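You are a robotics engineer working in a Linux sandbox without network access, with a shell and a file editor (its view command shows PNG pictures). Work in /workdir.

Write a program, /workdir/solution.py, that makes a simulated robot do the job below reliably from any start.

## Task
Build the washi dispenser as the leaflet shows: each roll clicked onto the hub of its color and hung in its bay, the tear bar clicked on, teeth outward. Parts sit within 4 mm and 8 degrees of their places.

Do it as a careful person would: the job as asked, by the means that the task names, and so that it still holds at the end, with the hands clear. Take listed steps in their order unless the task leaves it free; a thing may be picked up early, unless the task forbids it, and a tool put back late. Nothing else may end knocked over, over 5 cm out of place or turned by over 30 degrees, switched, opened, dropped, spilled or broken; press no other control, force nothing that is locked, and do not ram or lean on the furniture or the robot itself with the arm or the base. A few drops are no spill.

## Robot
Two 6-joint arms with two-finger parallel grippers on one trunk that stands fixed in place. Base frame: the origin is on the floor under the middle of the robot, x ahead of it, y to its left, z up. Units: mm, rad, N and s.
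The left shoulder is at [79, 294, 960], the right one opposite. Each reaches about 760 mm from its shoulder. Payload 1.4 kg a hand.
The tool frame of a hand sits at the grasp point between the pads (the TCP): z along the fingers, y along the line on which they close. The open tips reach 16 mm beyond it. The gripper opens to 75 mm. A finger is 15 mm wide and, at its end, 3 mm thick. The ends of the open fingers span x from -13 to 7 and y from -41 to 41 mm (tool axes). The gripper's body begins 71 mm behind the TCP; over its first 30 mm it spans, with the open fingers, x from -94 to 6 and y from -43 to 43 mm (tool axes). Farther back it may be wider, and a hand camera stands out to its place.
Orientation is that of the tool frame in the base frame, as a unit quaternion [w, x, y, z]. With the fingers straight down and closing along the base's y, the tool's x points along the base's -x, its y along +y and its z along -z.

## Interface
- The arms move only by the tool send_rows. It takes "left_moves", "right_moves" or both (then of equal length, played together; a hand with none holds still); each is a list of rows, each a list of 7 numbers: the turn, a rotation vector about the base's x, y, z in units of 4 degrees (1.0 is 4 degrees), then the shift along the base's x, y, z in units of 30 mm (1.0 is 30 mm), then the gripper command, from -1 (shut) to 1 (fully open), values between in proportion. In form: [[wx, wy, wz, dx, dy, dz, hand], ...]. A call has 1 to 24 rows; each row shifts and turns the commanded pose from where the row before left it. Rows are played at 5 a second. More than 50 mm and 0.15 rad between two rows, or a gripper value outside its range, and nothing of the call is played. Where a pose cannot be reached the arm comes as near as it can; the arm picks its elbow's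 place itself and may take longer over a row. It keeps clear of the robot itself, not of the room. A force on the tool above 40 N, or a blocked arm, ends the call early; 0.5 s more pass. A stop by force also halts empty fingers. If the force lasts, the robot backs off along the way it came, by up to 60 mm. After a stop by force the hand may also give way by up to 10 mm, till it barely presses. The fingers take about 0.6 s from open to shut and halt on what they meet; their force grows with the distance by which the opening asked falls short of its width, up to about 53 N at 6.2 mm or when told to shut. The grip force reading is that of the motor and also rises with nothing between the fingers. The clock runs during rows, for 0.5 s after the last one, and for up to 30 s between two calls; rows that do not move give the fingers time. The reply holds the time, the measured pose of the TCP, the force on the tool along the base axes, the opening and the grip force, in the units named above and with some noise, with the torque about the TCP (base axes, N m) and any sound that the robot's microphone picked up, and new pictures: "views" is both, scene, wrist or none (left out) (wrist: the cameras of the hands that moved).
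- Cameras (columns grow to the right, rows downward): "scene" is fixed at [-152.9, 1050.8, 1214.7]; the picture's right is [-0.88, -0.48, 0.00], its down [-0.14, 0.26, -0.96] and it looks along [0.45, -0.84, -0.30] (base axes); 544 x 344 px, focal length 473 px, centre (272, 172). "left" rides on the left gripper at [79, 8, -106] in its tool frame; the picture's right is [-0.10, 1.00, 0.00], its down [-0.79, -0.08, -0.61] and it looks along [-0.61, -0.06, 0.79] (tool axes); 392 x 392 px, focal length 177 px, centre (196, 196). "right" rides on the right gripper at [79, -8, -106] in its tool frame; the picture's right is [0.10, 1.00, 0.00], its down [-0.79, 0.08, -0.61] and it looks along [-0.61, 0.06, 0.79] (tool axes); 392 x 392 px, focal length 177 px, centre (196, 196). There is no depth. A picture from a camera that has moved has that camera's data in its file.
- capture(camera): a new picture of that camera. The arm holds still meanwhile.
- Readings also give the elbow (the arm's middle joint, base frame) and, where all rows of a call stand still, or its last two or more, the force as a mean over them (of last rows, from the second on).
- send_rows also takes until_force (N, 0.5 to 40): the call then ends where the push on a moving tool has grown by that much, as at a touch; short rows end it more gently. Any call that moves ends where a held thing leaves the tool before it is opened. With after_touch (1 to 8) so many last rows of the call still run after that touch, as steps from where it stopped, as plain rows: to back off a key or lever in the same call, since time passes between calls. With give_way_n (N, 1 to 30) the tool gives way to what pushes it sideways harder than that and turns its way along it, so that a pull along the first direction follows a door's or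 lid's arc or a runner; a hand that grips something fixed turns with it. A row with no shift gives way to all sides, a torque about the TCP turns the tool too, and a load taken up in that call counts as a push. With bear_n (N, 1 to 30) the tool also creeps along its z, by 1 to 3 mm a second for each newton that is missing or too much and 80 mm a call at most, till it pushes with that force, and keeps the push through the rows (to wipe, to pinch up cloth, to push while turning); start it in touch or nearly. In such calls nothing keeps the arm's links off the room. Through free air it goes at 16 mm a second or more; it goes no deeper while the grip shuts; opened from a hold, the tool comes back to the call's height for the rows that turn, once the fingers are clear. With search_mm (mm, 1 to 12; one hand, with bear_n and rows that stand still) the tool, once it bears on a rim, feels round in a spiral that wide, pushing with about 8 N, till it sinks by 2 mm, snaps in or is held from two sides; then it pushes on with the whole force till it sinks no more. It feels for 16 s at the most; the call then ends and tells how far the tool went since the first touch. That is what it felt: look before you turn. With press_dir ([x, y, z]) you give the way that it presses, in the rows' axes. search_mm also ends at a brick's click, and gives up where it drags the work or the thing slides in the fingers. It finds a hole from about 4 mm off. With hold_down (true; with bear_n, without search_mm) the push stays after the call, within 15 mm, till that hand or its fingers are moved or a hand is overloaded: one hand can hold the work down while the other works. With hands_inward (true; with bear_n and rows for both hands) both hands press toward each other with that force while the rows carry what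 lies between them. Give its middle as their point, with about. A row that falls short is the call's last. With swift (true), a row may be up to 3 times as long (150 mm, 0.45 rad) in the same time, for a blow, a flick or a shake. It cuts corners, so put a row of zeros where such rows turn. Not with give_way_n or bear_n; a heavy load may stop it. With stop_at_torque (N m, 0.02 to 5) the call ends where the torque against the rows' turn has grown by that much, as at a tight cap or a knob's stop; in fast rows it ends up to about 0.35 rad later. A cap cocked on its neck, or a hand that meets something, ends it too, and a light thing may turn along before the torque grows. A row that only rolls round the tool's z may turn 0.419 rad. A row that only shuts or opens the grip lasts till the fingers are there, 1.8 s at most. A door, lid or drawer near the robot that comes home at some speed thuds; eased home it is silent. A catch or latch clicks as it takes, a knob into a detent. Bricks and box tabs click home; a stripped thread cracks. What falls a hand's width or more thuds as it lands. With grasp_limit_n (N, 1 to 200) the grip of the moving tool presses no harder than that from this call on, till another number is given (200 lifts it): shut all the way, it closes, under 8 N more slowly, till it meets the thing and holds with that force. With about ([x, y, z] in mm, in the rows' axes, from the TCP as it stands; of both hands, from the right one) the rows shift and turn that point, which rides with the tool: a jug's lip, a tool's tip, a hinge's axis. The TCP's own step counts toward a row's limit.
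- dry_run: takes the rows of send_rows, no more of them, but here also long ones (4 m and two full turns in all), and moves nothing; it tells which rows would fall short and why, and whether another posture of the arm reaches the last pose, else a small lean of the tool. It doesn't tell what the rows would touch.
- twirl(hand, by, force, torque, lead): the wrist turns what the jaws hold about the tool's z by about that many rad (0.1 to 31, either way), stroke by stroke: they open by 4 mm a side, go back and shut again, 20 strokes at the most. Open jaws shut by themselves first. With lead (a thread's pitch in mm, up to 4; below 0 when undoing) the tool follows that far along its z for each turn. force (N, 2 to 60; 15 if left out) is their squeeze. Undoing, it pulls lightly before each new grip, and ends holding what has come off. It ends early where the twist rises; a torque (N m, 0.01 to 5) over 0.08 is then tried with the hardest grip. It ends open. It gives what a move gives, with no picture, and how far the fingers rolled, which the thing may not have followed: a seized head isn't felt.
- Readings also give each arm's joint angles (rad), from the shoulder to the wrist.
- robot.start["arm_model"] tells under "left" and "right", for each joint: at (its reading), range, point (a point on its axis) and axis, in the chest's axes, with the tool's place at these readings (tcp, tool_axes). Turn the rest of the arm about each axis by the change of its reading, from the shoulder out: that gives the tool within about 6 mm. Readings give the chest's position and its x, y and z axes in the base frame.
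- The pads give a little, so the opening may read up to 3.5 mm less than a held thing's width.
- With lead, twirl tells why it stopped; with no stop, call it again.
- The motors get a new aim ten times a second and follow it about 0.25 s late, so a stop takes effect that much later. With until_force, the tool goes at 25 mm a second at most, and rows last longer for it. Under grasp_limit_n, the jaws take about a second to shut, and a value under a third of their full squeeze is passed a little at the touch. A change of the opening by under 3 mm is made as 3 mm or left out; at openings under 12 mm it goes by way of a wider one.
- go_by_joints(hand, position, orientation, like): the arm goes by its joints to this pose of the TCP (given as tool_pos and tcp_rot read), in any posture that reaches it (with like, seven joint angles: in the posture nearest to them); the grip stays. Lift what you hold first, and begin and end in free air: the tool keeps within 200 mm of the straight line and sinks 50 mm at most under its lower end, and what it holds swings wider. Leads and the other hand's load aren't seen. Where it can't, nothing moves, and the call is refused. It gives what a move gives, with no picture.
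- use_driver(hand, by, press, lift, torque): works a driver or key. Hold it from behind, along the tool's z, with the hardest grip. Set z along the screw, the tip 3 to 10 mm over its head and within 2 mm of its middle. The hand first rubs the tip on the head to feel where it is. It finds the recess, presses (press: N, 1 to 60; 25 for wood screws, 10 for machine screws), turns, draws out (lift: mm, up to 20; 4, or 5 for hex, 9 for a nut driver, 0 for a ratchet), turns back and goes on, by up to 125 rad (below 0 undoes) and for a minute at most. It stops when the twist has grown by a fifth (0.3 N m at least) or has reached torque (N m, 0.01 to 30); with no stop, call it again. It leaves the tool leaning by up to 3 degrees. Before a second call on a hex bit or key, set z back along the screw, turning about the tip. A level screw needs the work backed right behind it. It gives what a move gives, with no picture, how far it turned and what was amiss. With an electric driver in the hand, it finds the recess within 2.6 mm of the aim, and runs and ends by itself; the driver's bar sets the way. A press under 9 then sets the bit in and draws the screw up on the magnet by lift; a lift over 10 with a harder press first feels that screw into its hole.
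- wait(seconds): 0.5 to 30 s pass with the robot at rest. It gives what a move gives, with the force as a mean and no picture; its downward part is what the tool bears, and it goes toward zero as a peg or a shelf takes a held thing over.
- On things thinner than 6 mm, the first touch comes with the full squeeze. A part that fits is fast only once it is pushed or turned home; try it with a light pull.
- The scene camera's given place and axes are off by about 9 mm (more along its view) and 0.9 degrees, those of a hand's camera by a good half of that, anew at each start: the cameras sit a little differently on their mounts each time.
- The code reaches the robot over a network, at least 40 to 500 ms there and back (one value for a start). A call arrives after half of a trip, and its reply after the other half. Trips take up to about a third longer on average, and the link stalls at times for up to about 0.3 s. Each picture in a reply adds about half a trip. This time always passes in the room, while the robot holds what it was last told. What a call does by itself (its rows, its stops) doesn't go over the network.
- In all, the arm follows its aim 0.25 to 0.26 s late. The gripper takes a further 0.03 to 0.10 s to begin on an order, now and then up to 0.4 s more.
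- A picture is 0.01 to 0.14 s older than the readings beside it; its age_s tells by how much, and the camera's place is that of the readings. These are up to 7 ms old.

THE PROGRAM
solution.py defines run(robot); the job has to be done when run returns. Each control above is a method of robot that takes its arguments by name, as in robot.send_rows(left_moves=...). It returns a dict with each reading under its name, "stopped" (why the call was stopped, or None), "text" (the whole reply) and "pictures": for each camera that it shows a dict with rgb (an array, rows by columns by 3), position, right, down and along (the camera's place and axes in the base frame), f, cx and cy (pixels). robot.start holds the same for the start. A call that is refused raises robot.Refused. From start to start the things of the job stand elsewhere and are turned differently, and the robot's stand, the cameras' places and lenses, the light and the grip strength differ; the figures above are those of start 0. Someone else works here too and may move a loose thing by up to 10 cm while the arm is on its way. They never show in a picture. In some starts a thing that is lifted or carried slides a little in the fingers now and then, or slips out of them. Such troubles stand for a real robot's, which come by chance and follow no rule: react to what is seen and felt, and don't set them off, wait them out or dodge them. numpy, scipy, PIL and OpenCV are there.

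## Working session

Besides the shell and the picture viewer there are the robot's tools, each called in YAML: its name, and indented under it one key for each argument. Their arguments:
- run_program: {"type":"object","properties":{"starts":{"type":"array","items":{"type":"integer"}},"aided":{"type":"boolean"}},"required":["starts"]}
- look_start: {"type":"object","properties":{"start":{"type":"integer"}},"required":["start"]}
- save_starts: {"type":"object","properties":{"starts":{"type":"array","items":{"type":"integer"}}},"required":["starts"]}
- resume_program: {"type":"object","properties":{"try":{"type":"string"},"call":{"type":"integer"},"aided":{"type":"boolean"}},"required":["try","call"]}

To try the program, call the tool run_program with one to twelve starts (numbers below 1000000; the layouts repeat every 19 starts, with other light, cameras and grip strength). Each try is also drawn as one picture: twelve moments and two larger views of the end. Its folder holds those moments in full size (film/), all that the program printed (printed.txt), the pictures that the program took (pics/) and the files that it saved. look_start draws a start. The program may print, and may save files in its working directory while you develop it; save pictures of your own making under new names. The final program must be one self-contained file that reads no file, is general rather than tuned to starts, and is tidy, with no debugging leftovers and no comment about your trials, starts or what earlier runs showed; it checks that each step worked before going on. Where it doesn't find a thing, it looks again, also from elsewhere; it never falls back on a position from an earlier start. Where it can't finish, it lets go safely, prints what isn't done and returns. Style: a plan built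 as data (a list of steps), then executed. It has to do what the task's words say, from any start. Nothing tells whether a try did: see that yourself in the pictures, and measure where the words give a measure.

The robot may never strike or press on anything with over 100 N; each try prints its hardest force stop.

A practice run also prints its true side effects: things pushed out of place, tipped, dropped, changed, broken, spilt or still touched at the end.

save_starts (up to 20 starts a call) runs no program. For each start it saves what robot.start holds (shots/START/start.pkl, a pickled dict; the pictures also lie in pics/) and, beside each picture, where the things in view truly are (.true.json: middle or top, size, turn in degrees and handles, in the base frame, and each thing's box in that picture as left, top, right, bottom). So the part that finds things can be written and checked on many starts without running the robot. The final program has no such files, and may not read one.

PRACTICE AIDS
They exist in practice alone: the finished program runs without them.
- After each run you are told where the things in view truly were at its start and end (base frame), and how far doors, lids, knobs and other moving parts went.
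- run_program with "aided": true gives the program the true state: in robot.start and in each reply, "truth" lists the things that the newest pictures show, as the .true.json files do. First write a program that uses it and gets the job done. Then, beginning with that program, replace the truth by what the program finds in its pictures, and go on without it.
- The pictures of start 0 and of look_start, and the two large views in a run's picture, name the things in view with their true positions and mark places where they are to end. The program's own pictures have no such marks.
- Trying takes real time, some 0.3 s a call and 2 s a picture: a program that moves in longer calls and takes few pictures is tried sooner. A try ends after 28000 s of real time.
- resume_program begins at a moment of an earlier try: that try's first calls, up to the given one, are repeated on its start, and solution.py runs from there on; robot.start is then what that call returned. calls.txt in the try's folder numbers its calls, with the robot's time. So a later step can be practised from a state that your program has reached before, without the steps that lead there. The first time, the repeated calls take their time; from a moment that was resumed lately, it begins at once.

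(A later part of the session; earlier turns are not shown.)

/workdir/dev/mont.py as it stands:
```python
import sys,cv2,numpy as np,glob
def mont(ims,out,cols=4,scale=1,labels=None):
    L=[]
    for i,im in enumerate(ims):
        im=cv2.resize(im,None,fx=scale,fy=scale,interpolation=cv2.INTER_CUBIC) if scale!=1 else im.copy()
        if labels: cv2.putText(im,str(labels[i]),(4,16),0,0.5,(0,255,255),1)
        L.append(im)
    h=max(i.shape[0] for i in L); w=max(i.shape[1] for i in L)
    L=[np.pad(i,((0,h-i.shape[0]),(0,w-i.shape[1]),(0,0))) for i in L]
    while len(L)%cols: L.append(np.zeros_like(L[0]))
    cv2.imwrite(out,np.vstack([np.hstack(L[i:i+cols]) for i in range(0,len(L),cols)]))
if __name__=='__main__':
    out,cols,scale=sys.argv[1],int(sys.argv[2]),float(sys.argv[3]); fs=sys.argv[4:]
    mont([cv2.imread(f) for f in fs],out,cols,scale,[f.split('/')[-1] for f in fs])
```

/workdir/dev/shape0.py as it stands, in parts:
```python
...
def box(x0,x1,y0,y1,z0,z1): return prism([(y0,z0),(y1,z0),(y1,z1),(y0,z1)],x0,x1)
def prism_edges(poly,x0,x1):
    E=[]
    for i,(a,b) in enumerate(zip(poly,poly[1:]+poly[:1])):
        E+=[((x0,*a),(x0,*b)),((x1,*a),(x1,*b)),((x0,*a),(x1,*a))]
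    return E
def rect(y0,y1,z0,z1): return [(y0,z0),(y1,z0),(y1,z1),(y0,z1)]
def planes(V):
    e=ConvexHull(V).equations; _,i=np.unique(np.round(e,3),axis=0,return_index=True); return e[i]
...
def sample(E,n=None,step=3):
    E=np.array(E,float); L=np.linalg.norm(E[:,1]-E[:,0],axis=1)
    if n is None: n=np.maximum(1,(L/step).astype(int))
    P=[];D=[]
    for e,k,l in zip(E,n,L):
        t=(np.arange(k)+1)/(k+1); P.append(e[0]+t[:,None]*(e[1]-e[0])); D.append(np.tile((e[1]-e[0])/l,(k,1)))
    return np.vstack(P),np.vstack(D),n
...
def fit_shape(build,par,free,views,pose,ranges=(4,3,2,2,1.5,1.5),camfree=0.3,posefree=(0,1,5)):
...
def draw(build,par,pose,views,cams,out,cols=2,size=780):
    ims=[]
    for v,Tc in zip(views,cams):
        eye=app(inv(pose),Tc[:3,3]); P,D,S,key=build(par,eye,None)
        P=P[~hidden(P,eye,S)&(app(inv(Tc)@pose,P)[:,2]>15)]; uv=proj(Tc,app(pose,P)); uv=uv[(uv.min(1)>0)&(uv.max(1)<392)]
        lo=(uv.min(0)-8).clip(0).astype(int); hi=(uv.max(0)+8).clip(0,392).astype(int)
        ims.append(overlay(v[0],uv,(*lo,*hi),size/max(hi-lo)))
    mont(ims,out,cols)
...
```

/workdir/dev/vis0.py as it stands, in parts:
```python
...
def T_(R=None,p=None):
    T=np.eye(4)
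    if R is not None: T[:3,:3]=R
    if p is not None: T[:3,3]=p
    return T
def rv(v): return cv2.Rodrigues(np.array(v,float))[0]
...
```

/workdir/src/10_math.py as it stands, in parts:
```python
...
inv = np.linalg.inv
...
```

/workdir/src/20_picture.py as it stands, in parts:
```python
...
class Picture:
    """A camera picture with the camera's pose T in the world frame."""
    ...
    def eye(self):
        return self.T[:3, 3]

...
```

View /workdir/tmp/a.png

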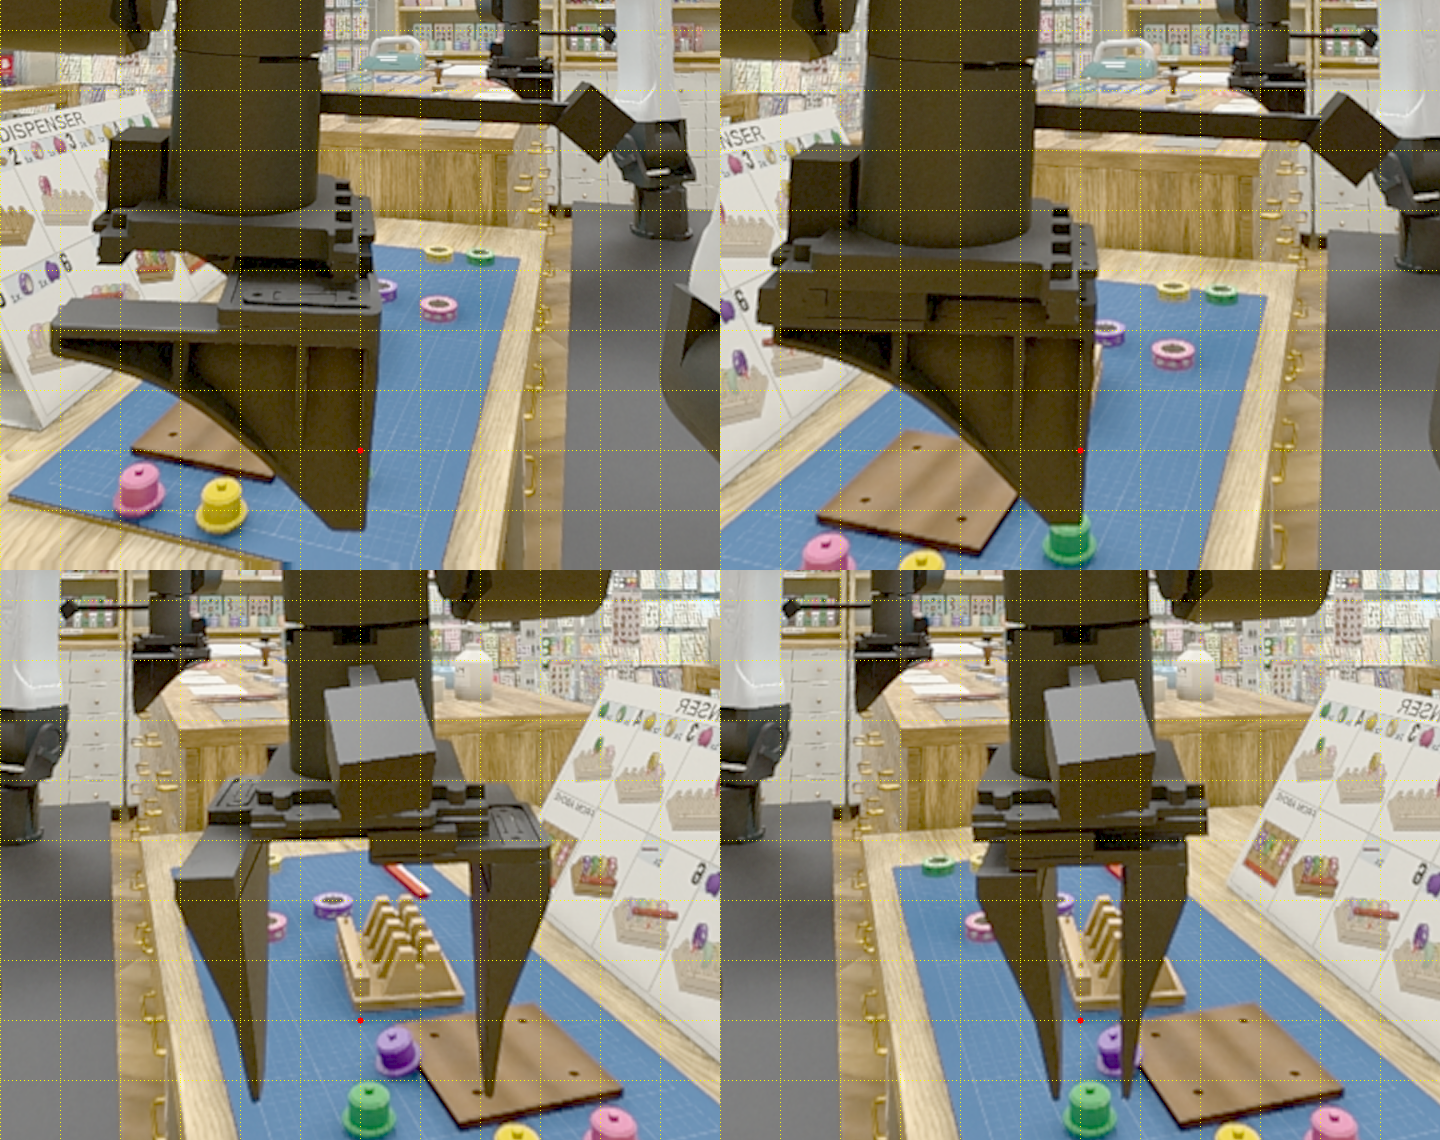

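run_program:
  starts: [6]
  aided: true

```text
start 6: the program ran to its end; ended at 249 s after 179 calls; force stops 0; side effects: none; picture: runs/006_start6/film.png
truly, at the start (base frame, mm): dispenser stand middle [425.0, -120.0, 774.0], turned -81.0 degrees; pink hub middle [477.0, 162.0, 762.0], turned 114.0 degrees; yellow hub middle [408.0, 159.0, 762.0], turned 4.0 degrees; green hub middle [331.0, 88.0, 762.0], turned 178.0 degrees; purple hub middle [374.0, 26.0, 763.0], turned -153.0 degrees; pink washi roll middle [322.0, -248.0, 755.0], turned 151.0 degrees; yellow washi roll middle [361.0, -454.0, 755.0], turned 12.0 degrees; green washi roll middle [298.0, -459.0, 755.0], turned 180.0 degrees; purple washi roll middle [408.0, -286.0, 755.0], turned 41.0 degrees; tear bar middle [522.0, -361.0, 752.0], turned 88.0 degrees; hub holder middle [454.0, 46.0, 752.0], turned -90.0 degrees; blue work mat middle [413.0, -159.0, 744.0], turned -90.0 degrees; mounting board middle [400.0, -830.0, 901.0], turned -90.0 degrees
truly, at the end (base frame, mm): dispenser stand middle [376.0, -143.0, 774.0], turned -82.0 degrees; pink hub middle [477.0, 162.0, 762.0], turned 114.0 degrees; yellow hub middle [408.0, 159.0, 762.0], turned 4.0 degrees; green hub middle [331.0, 88.0, 762.0], turned 178.0 degrees; purple hub middle [374.0, 25.0, 763.0], turned -153.0 degrees; pink washi roll middle [322.0, -248.0, 755.0], turned 151.0 degrees; yellow washi roll middle [361.0, -455.0, 755.0], turned 12.0 degrees; green washi roll middle [298.0, -459.0, 755.0], turned 180.0 degrees; purple washi roll middle [408.0, -286.0, 755.0], turned 41.0 degrees; tear bar middle [522.0, -361.0, 752.0], turned 88.0 degrees; blue work mat middle [413.0, -159.0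, 744.0], turned -90.0 degrees; hub holder middle [454.0, 46.0, 752.0], turned -90.0 degrees; washi dispenser leaflet middle [732.0, -111.0, 873.0], turned -87.0 degrees; mounting board middle [400.0, -830.0, 901.0], turned -90.0 degrees
-0.2 ] true [ 0.63 -1.16 -0.55 -0.8  -0.06 -0.25] [ 0.3  2.  17.2]
step 1 -0.5 cmd [0.  0.5 0. ] read [ 0.7  -1.42 -0.28 -0.77 -0.04 -0.21] true [ 0.69 -1.19 -0.58 -0.82 -0.05 -0.25] [-0.7  2.6 18.1]
step 1 -0.5 cmd [0. 0. 0.] read [ 0.72 -1.55 -0.35 -0.78 -0.05 -0.22] true [ 0.66 -1.3  -0.6  -0.83 -0.11 -0.25] [-1.   3.2 19. ]
step 1 -1 cmd [ 0. -1.  0.] read [ 0.83 -1.66 -0.04 -0.64  0.   -0.23] true [ 0.75 -1.46 -0.53 -0.7  -0.01 -0.3 ] [-1.8  6.2 17.7]
step 1 -1 cmd [ 0. -2.  0.] read [ 0.68 -1.96 -0.03 -0.4   0.08 -0.27] true [ 0.79 -1.62 -0.32 -0.44  0.08 -0.31] [-2.1  7.1 16.7]
step 1 2 cmd [0. 0. 0.] read [ 0.96 -1.92 -0.22 -0.59 -0.03 -0.25] true [ 0.81 -1.63 -0.47 -0.63 -0.04 -0.31] [-0.6  2.6 18.9]
step 2 0.5 cmd [0.  0.  0.5] read [ 1.08 -1.97 -0.08 -0.64 -0.03 -0.24] true [ 0.93 -1.67 -0.32 -0.67 -0.04 -0.3 ] [-1.5  2.1 16.8]
step 2 0.5 cmd [0. 0. 1.] read [ 0.94 -2.21 -0.05 -0.7  -0.09 -0.27] true [ 0.85 -1.75 -0.54 -0.72 -0.09 -0.31] [ 0.6  3.1 16.9]
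step 2 0.5 cmd [0.  0.  1.5] read [ 0.92 -2.47  0.16 -0.59 -0.02 -0.29] true [ 0.88 -1.91 -0.4  -0.61 -0.01 -0.34] [-1.2  4.5 16. ]
step 2 0.5 cmd [0. 0. 2.] read [ 1.03 -2.45  0.21 -0.65 -0.09 -0.28] true [ 0.91 -1.9  -0.42 -0.66 -0.07 -0.33] [ 0.9  1.8 16.1]
step 2 -0.5 cmd [0.  0.  1.5] read [ 1.05 -2.48  0.24 -0.66 -0.1  -0.29] true [ 0.9  -2.01 -0.56 -0.68 -0.11 -0.36] [ 1.4  2.3 15.6]
step 2 -0.5 cmd [0. 0. 1.] read [ 1.06 -2.59  0.06 -0.66 -0.11 -0.29] true [ 0.91 -2.11 -0.56 -0.7  -0.14 -0.36] [-0.4  2.5 16.8]
step 2 -0.5 cmd [0.  0.  0.5] read [ 1.08 -2.61 -0.01 -0.68 -0.12 -0.29] true [ 0.95 -2.17 -0.49 -0.67 -0.13 -0.34] [ 0.2  2.1 17.2]
step 2 -0.5 cmd [0. 0. 0.] read [ 1.33 -2.53 -0.1  -0.65 -0.08 -0.27] true [ 0.97 -2.17 -0.5  -0.69 -0.11 -0.36] [-3.8  5.1 17.7]
step 2 -1 cmd [ 0.  0. -1.] read [ 1.14 -2.38 -0.16 -0.68 -0.09 -0.27] true [ 1.03 -2.29 -0.56 -0.71 -0.12 -0.34] [-0.3  1.8 18.2]
step 2 -1 cmd [ 0.  0. -2.] read [ 1.05 -2.53 -0.63 -0.84 -0.22 -0.28] true [ 1.01 -2.3  -0.65 -0.89 -0.29 -0.34] [ 1.   2.5 20.5]
step 2 2 cmd [0. 0. 0.] read [ 1.19 -2.7  -0.26 -0.88 -0.25 -0.28] true [ 1.05 -2.35 -0.67 -0.92 -0.28 -0.36] [ 0.   4.4 17.3]
right True [ 2.01  4.5  -1.07 -0.4  -1.36 -0.43]
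right True [ 4.75 -2.55  0.5  -0.82  0.06 -0.17]
right True [-3.74 -1.39 -0.44  0.3   0.1   0.02]
right True [ 0.85  1.54  0.31 -0.67 -0.65 -0.15]
right True [ 0.14  0.53  0.59  0.2  -0.03  0.31]
True
True
True
True
True
True
True
True
True
75 75.0
60 60.0
44 44.0
30 30.0
20 20.0
14 14.0
0 0.0
```

```bash
cd /workdir; head -32 runs/006_start6/printed.txt; cat > dev/lg.py <<'EOF'
import pickle,sys,glob
sys.path.insert(0,'/workdir/dev')
from mont import mont
for _f in sorted(glob.glob('/workdir/src/*.py')): exec(compile(open(_f).read(),_f,'exec'))
np.set_printoptions(precision=2,suppress=True,linewidth=200)
def load(run):
    d=glob.glob(f'/workdir/runs/{run:03d}_*')[0]
    log=pickle.load(open(d+'/log.pkl','rb')); P=[]; data=None; ncall=0; tr=None
    for n,kw,r in log:
        if n=='start': st=r
        elif not n.startswith('note'): ncall+=1
        if r.get('pictures'): data=r['pictures']; tr=r.get('truth')
        if n=='note:pic':
            d_=data[kw['side']] if kw['side'] in data else st['pictures'][kw['side']]
            P.append(dict(kw,data=d_,call=ncall,truth=tr))
    return log,P
def mk(p):
    pic=Picture(p['data'],p['T']); pic.located=p['located']; pic.width=p['width']; pic.mount=p['mount']; pic.tool=p['T']@inv(p['mount']); pic.side=p['side']; return pic
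def sheet(P,idx,out='/workdir/tmp/a.png',cols=5,scale=0.8,rows=(0,280)):
    mont([P[i]['data']['rgb'][rows[0]:rows[1],:,::-1] for i in idx],out,cols,scale,[f"{i} c{P[i]['call']} {P[i]['side'][0]} {'' if P[i]['located'] else 'NOLOC'}" for i in idx])
EOF
python3 - <<'EOF'
exec(open('/workdir/dev/lg.py').read())
log,P=load(6); print(len(P))
for i,p in enumerate(P): 
    s=[t['centre'] for t in (p['truth'] or []) if 'stand' in t['name']]
    if i<18: print(i,s)
sheet(P,list(range(6,16))+list(range(55,len(P))))
EOF
```

```text
[ 158.6  629.5 1109.6] [ 0.29 -0.91 -0.29]
left True [-0.4   1.86 -2.11 -1.02 -0.46  0.83]
left True [-3.51  2.31 -2.95 -0.17  0.34  0.01]
left True [-1.15  1.44  0.67 -0.52 -0.07 -0.  ]
left True [-0.21  1.52 -0.66 -0.23 -0.36  0.13]
left True [ 0.03 -0.95  0.88 -0.11 -0.02 -0.17]
[-22.52 238.3   55.84] [-101.84  247.    162.68]
True
[-30.76 192.66  44.36] [-110.27  270.72  117.63]
True
[ -7.19 280.15  33.8 ] [-101.84  235.55  116.47]
True
[-77.78 172.98  36.95] [-90.42 294.75  89.82]
True
[-20.4  215.32  34.55] [-136.06  266.68   76.57]
True
[-65.63 201.26  37.98] [-122.24  316.71   73.34]
True
True
True
True
step 0 0.5 cmd [0.5 0.  0. ] read [-0.02 -0.05  0.   -0.03  0.01 -0.  ] true [ 0.02 -0.04 -0.03 -0.05 -0.   -0.01] [-1.9  5.4 19.5]
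step 0 0.5 cmd [1. 0. 0.] read [-0.   -0.06  0.01 -0.24  0.1  -0.06] true [ 0.14 -0.08 -0.18 -0.23  0.12 -0.06] [-2.1  4.  18.3]
step 0 0.5 cmd [1.5 0.  0. ] read [ 0.27 -0.14 -0.03 -0.15  0.35 -0.13] true [ 0.33 -0.2  -0.24 -0.18  0.36 -0.17] [-3.5  5.3 17.6]
step 0 0.5 cmd [2. 0. 0.] read [ 0.36 -0.27 -0.02 -0.17  0.35 -0.12] true [ 0.35 -0.29 -0.14 -0.18  0.36 -0.16] [-3.8  5.  17.9]
step 0 -0.5 cmd [1.5 0.  0. ] read [ 0.36 -0.31  0.   -0.2   0.35 -0.13] true [ 0.4  -0.38 -0.21 -0.2   0.36 -0.16] [-2.7  4.9 18.2]
step 0 -0.5 cmd [1. 0. 0.] read [ 0.23 -0.52 -0.03 -0.32  0.23 -0.14] true [ 0.41 -0.35 -0.26 -0.34  0.26 -0.16] [ 0.9  2.2 18.6]
step 0 -0.5 cmd [0.5 0.  0. ] read [ 0.35 -0.56 -0.   -0.34  0.22 -0.14] true [ 0.44 -0.48 -0.27 -0.37  0.23 -0.18] [ 0.   2.5 19.2]
step 0 -0.5 cmd [0. 0. 0.] read [ 0.12 -0.91 -0.05 -0.41  0.16 -0.17] true [ 0.45 -0.56 -0.36 -0.44  0.16 -0.2 ] [ 1.4  2.4 19.6]
step 0 -1 cmd [-1.  0.  0.] read [ 0.08 -0.9  -0.01 -0.5  -0.15 -0.21] true [ 0.33 -0.68 -0.39 -0.51 -0.17 -0.2 ] [ 2.3  2.3 17.7]
step 0 -1 cmd [-2.  0.  0.] read [ 0.1  -1.03 -0.08 -0.51 -0.16 -0.21] true [ 0.36 -0.75 -0.35 -0.51 -0.15 -0.2 ] [ 1.5  3.  18.2]
step 0 2 cmd [0. 0. 0.] read [ 0.45 -0.79  0.07 -0.43 -0.04 -0.15] true [ 0.41 -0.8  -0.31 -0.45 -0.06 -0.22] [-2.6  5.5 17.8]
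71
0 [[425.0, -120.0, 774.0]]
1 [[425.0, -120.0, 774.0]]
2 [[425.0, -120.0, 774.0]]
3 [[425.0, -120.0, 774.0]]
4 [[425.0, -120.0, 774.0]]
5 [[425.0, -120.0, 774.0]]
6 [[425.0, -120.0, 774.0]]
7 [[425.0, -120.0, 774.0]]
8 [[425.0, -120.0, 774.0]]
9 [[425.0, -120.0, 774.0]]
10 [[425.0, -120.0, 774.0]]
11 [[425.0, -120.0, 774.0]]
12 [[425.0, -120.0, 774.0]]
13 [[375.0, -140.0, 774.0]]
14 [[375.0, -140.0, 774.0]]
15 [[375.0, -140.0, 774.0]]
16 [[375.0, -140.0, 774.0]]
17 [[375.0, -140.0, 774.0]]
```

View /workdir/tmp/a.png

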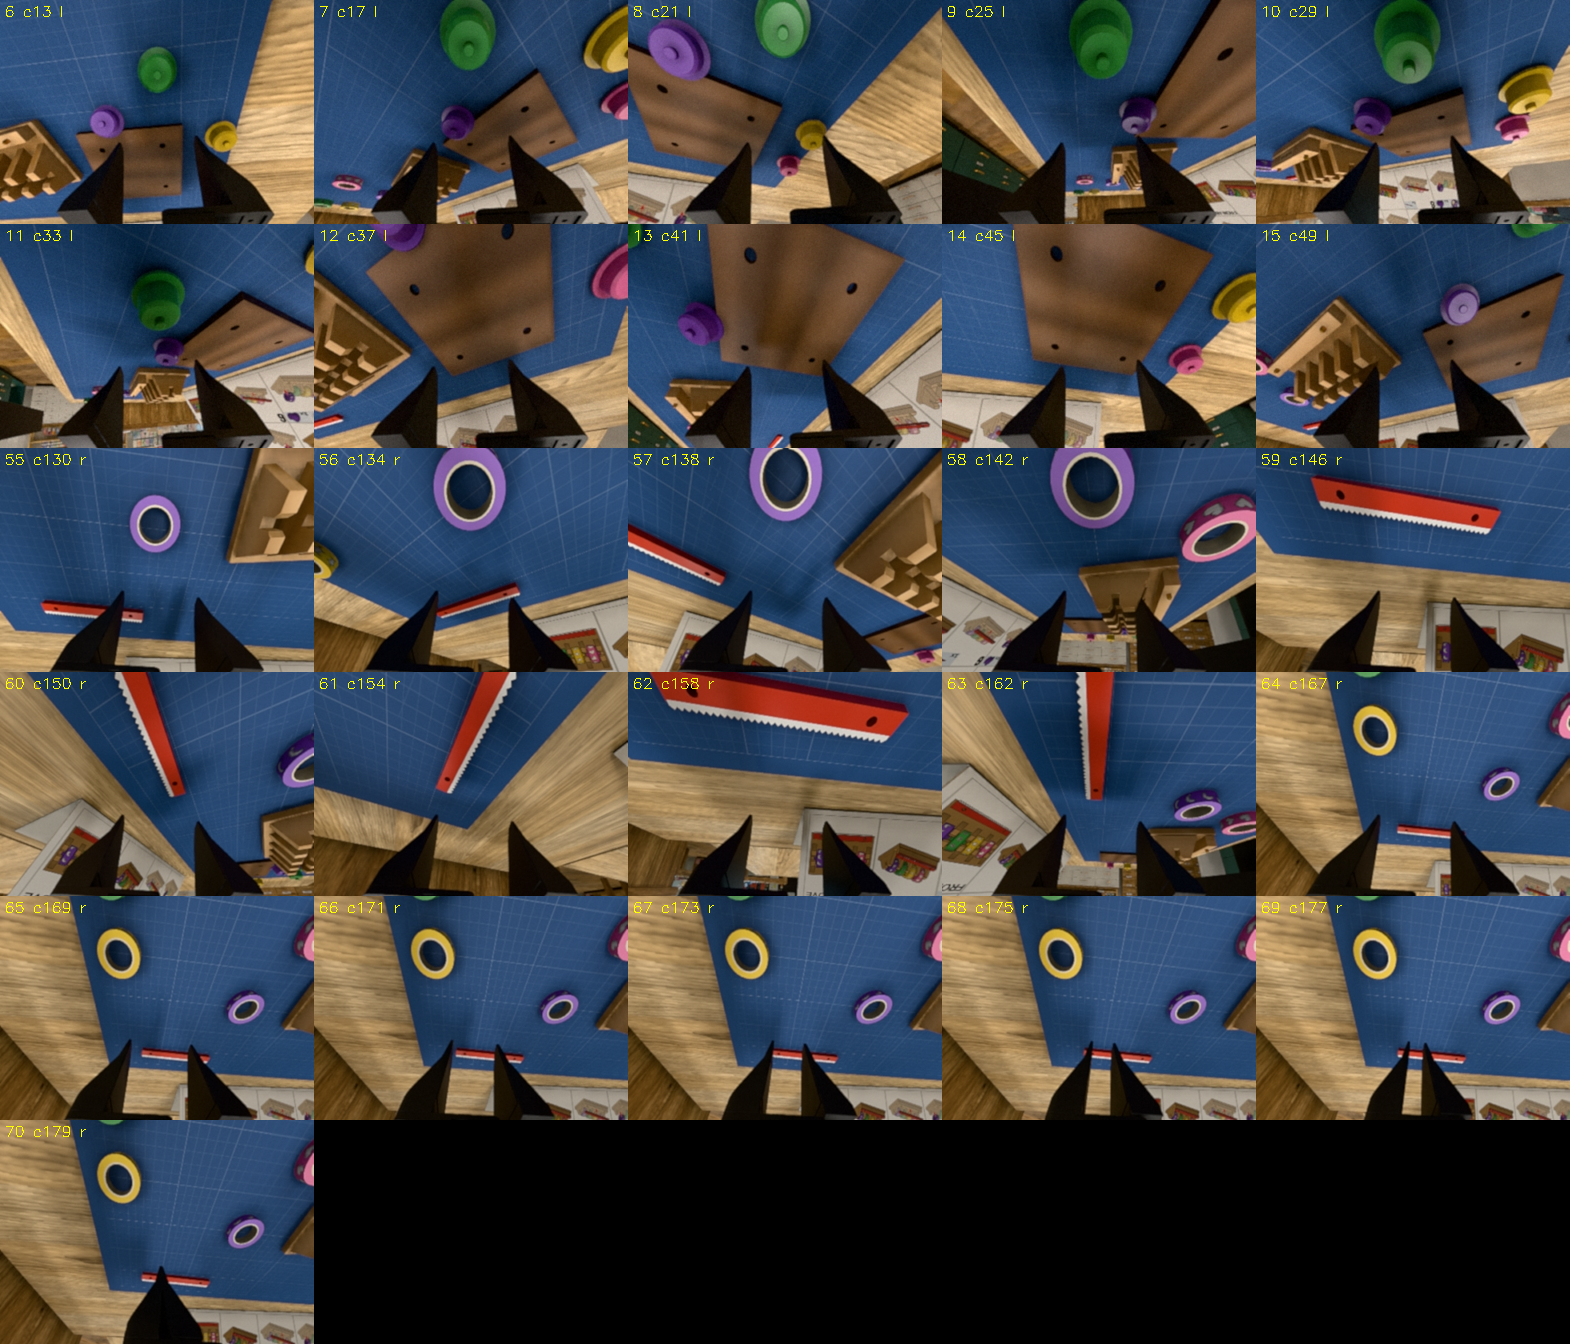

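```bash
cd /workdir; cat > dev/shape1.py <<'EOF'
exec(open('/workdir/dev/vis0.py').read()); exec(open('/workdir/dev/mat0.py').read()); exec(open('/workdir/dev/shape0.py').read())
def circ(r,z,n=48,c=(0,0)):
    a=np.arange(n)*2*np.pi/n
    return np.c_[c[0]+r*np.cos(a),c[1]+r*np.sin(a),np.full(n,z)],np.c_[-np.sin(a),np.cos(a),0*a]
def cone(r0,z0,r1,z1): return planes(np.r_[circ(r0,z0,24)[0],circ(r1,z1,24)[0]])
def sides(r,z0,z1,eye,n=6,c=(0,0)):
    e=eye[:2]-c; d=np.hypot(*e); a=np.arctan2(e[1],e[0])+np.array([-1,1])*np.arccos(min(1,r/d))
    P=np.array([(c[0]+r*np.cos(b),c[1]+r*np.sin(b),z) for b in a for z in np.linspace(z0,z1,n+2)[1:-1]])
    return P,np.tile([0,0,1.],(len(P),1))
def cat(L): return np.vstack([a for a,b in L]),np.vstack([b for a,b in L])
def hub_build(p,eye,key):
    g=type('P',(),p)
    P,D=cat([circ(g.rf,g.z0),circ(g.rf,g.z1),circ(g.rd,g.z1),circ(g.rd,g.z2),circ(g.rc,g.z3),circ(g.rs,g.z3,12),circ(g.rs,g.z4,12),sides(g.rd,g.z1,g.z2,eye),sides(g.rs,g.z3,g.z4,eye,3)])
    S=[cone(g.rf,g.z0,g.rf,g.z1),cone(g.rd,g.z0,g.rd,g.z2),cone(g.rd,g.z2,g.rc,g.z3),cone(g.rs,0,g.rs,g.z4)] if key is None else None
    return P,D,S,1
def roll_build(p,eye,key):
    g=type('P',(),p)
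    P,D=cat([circ(g.ro,g.z0),circ(g.ro,g.z1),circ(g.ri,g.z1),circ(g.rm,g.z1),circ(g.ri,g.z0),sides(g.ro,g.z0,g.z1,eye)])
    S=None
    if key is None:
        V=np.stack([circ(r,z,24)[0] for r in (g.ri,g.ro) for z in (g.z0,g.z1)]); S=[planes(np.r_[V[:,i],V[:,i-1]]) for i in range(24)]
    return P,D,S,1
def holder_build(p,eye,key):
    g=type('P',(),p)
    P,D,n=sample(prism_edges(rect(-g.W,g.W,g.z0,g.H),-g.W,g.W),key)
    P,D=cat([(P,D)]+[circ(g.r,g.H,20,(a*g.s,b*g.s)) for a in (-1,1) for b in (-1,1)])
    return P,D,[planes(box(-g.W,g.W,-g.W,g.W,g.z0,g.H))] if key is None else None,n
def bar_build(p,eye,key):
    g=type('P',(),p)
    E=prism_edges(rect(g.y0,g.y1,g.z0,g.H),-g.L,g.L)+[((-g.L,g.yt,g.H),(g.L,g.yt,g.H))]
    P,D,n=sample(E,key)
    P,D=cat([(P,D)]+[circ(g.r,g.H,20,(a*g.s,g.yh)) for a in (-1,1)])
    return P,D,[planes(box(-g.L,g.L,g.y0,g.y1,g.z0,g.H)),planes(box(-g.L,g.L,g.yt,g.y1,g.H-1,g.H))] if key is None else None,n
EOF
cat > tmp/t.py <<'EOF'
exec(open('/workdir/dev/lg.py').read())
log,P=load(6)
exec(open('dev/shape1.py').read())
M=inv(T_(np.eye(3),[413,-159,748]))
def V(idx): return [(P[i]['data']['rgb'],P[i]['T']) for i in idx]
views=V([6,7,8,9,10,11])
par,pose,cams=fit_shape(hub_build,dict(rf=18.5,z0=5,z1=7,rd=14,z2=22,rc=12.5,z3=24,rs=3,z4=29),['rf','z0','z1','rd','z2','rc','z3','rs','z4'],views,M@T_(p=[331,88,748]),posefree=(0,1),ranges=(5,4,3,2,2,1.5,1.5))
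draw(hub_build,par,pose,views,cams,'tmp/a.png',3,500)
views=V([55,56,57,58,64])
par,pose,cams=fit_shape(roll_build,dict(ro=22,z0=0,z1=15,ri=13.5,rm=15),['ro','z0','z1','ri','rm'],views,M@T_(p=[408,-286,748]),posefree=(0,1),ranges=(4,3,2,1.5,1.,1))
views=V([6,7,8,10,12,13,14,15])
par,pose,cams=fit_shape(holder_build,dict(W=66,z0=0,H=9,r=3.5,s=44),['W','z0','H','r','s'],views,M@T_(p=[454,46,748]))
views=V([55,56,57,59,60,61,62,63])
par,pose,cams=fit_shape(bar_build,dict(L=67,y0=-5,y1=9,z0=0,H=8,yt=-8.5,r=2.3,s=54,yh=2),['L','y0','z0','H','yt','r','s','yh'],views,M@T_(rv([0,0,np.radians(88)]),[522,-361,748]))
draw(bar_build,par,pose,views[3:7],cams[3:7],'tmp/b.png',2,700)
EOF
time python3 tmp/t.py
```

```text
median 0.16017733298274167 {'rf': 18.51, 'z0': 6.89, 'z1': 6.86, 'rd': 14.18, 'z2': 21.54, 'rc': 12.17, 'z3': 23.92, 'rs': 2.69, 'z4': 28.71} [-82.94 245.92   0.  ] [0. 0. 0.]
median 0.07644726580005351 {'ro': 21.76, 'z0': 1.7, 'z1': 16.0, 'ri': 14.27, 'rm': 14.26} [  -4.37 -126.55    0.  ] [0. 0. 0.]
median 0.15290596401149611 {'W': 65.66, 'z0': 0.08, 'H': 9.05, 'r': 1.76, 's': 44.2} [ 39.71 204.96   0.  ] [0.   0.   0.04]
median 0.16112114926333396 {'L': 66.79, 'y0': -6.11, 'z0': 2.59, 'H': 9.12, 'yt': -10.11, 'r': 2.35, 's': 51.91, 'yh': 4.62} [ 108.8 -200.9    0. ] [ 0.    0.   87.89]
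real	0m21.239s
user	0m32.674s
sys	0m0.100s
```

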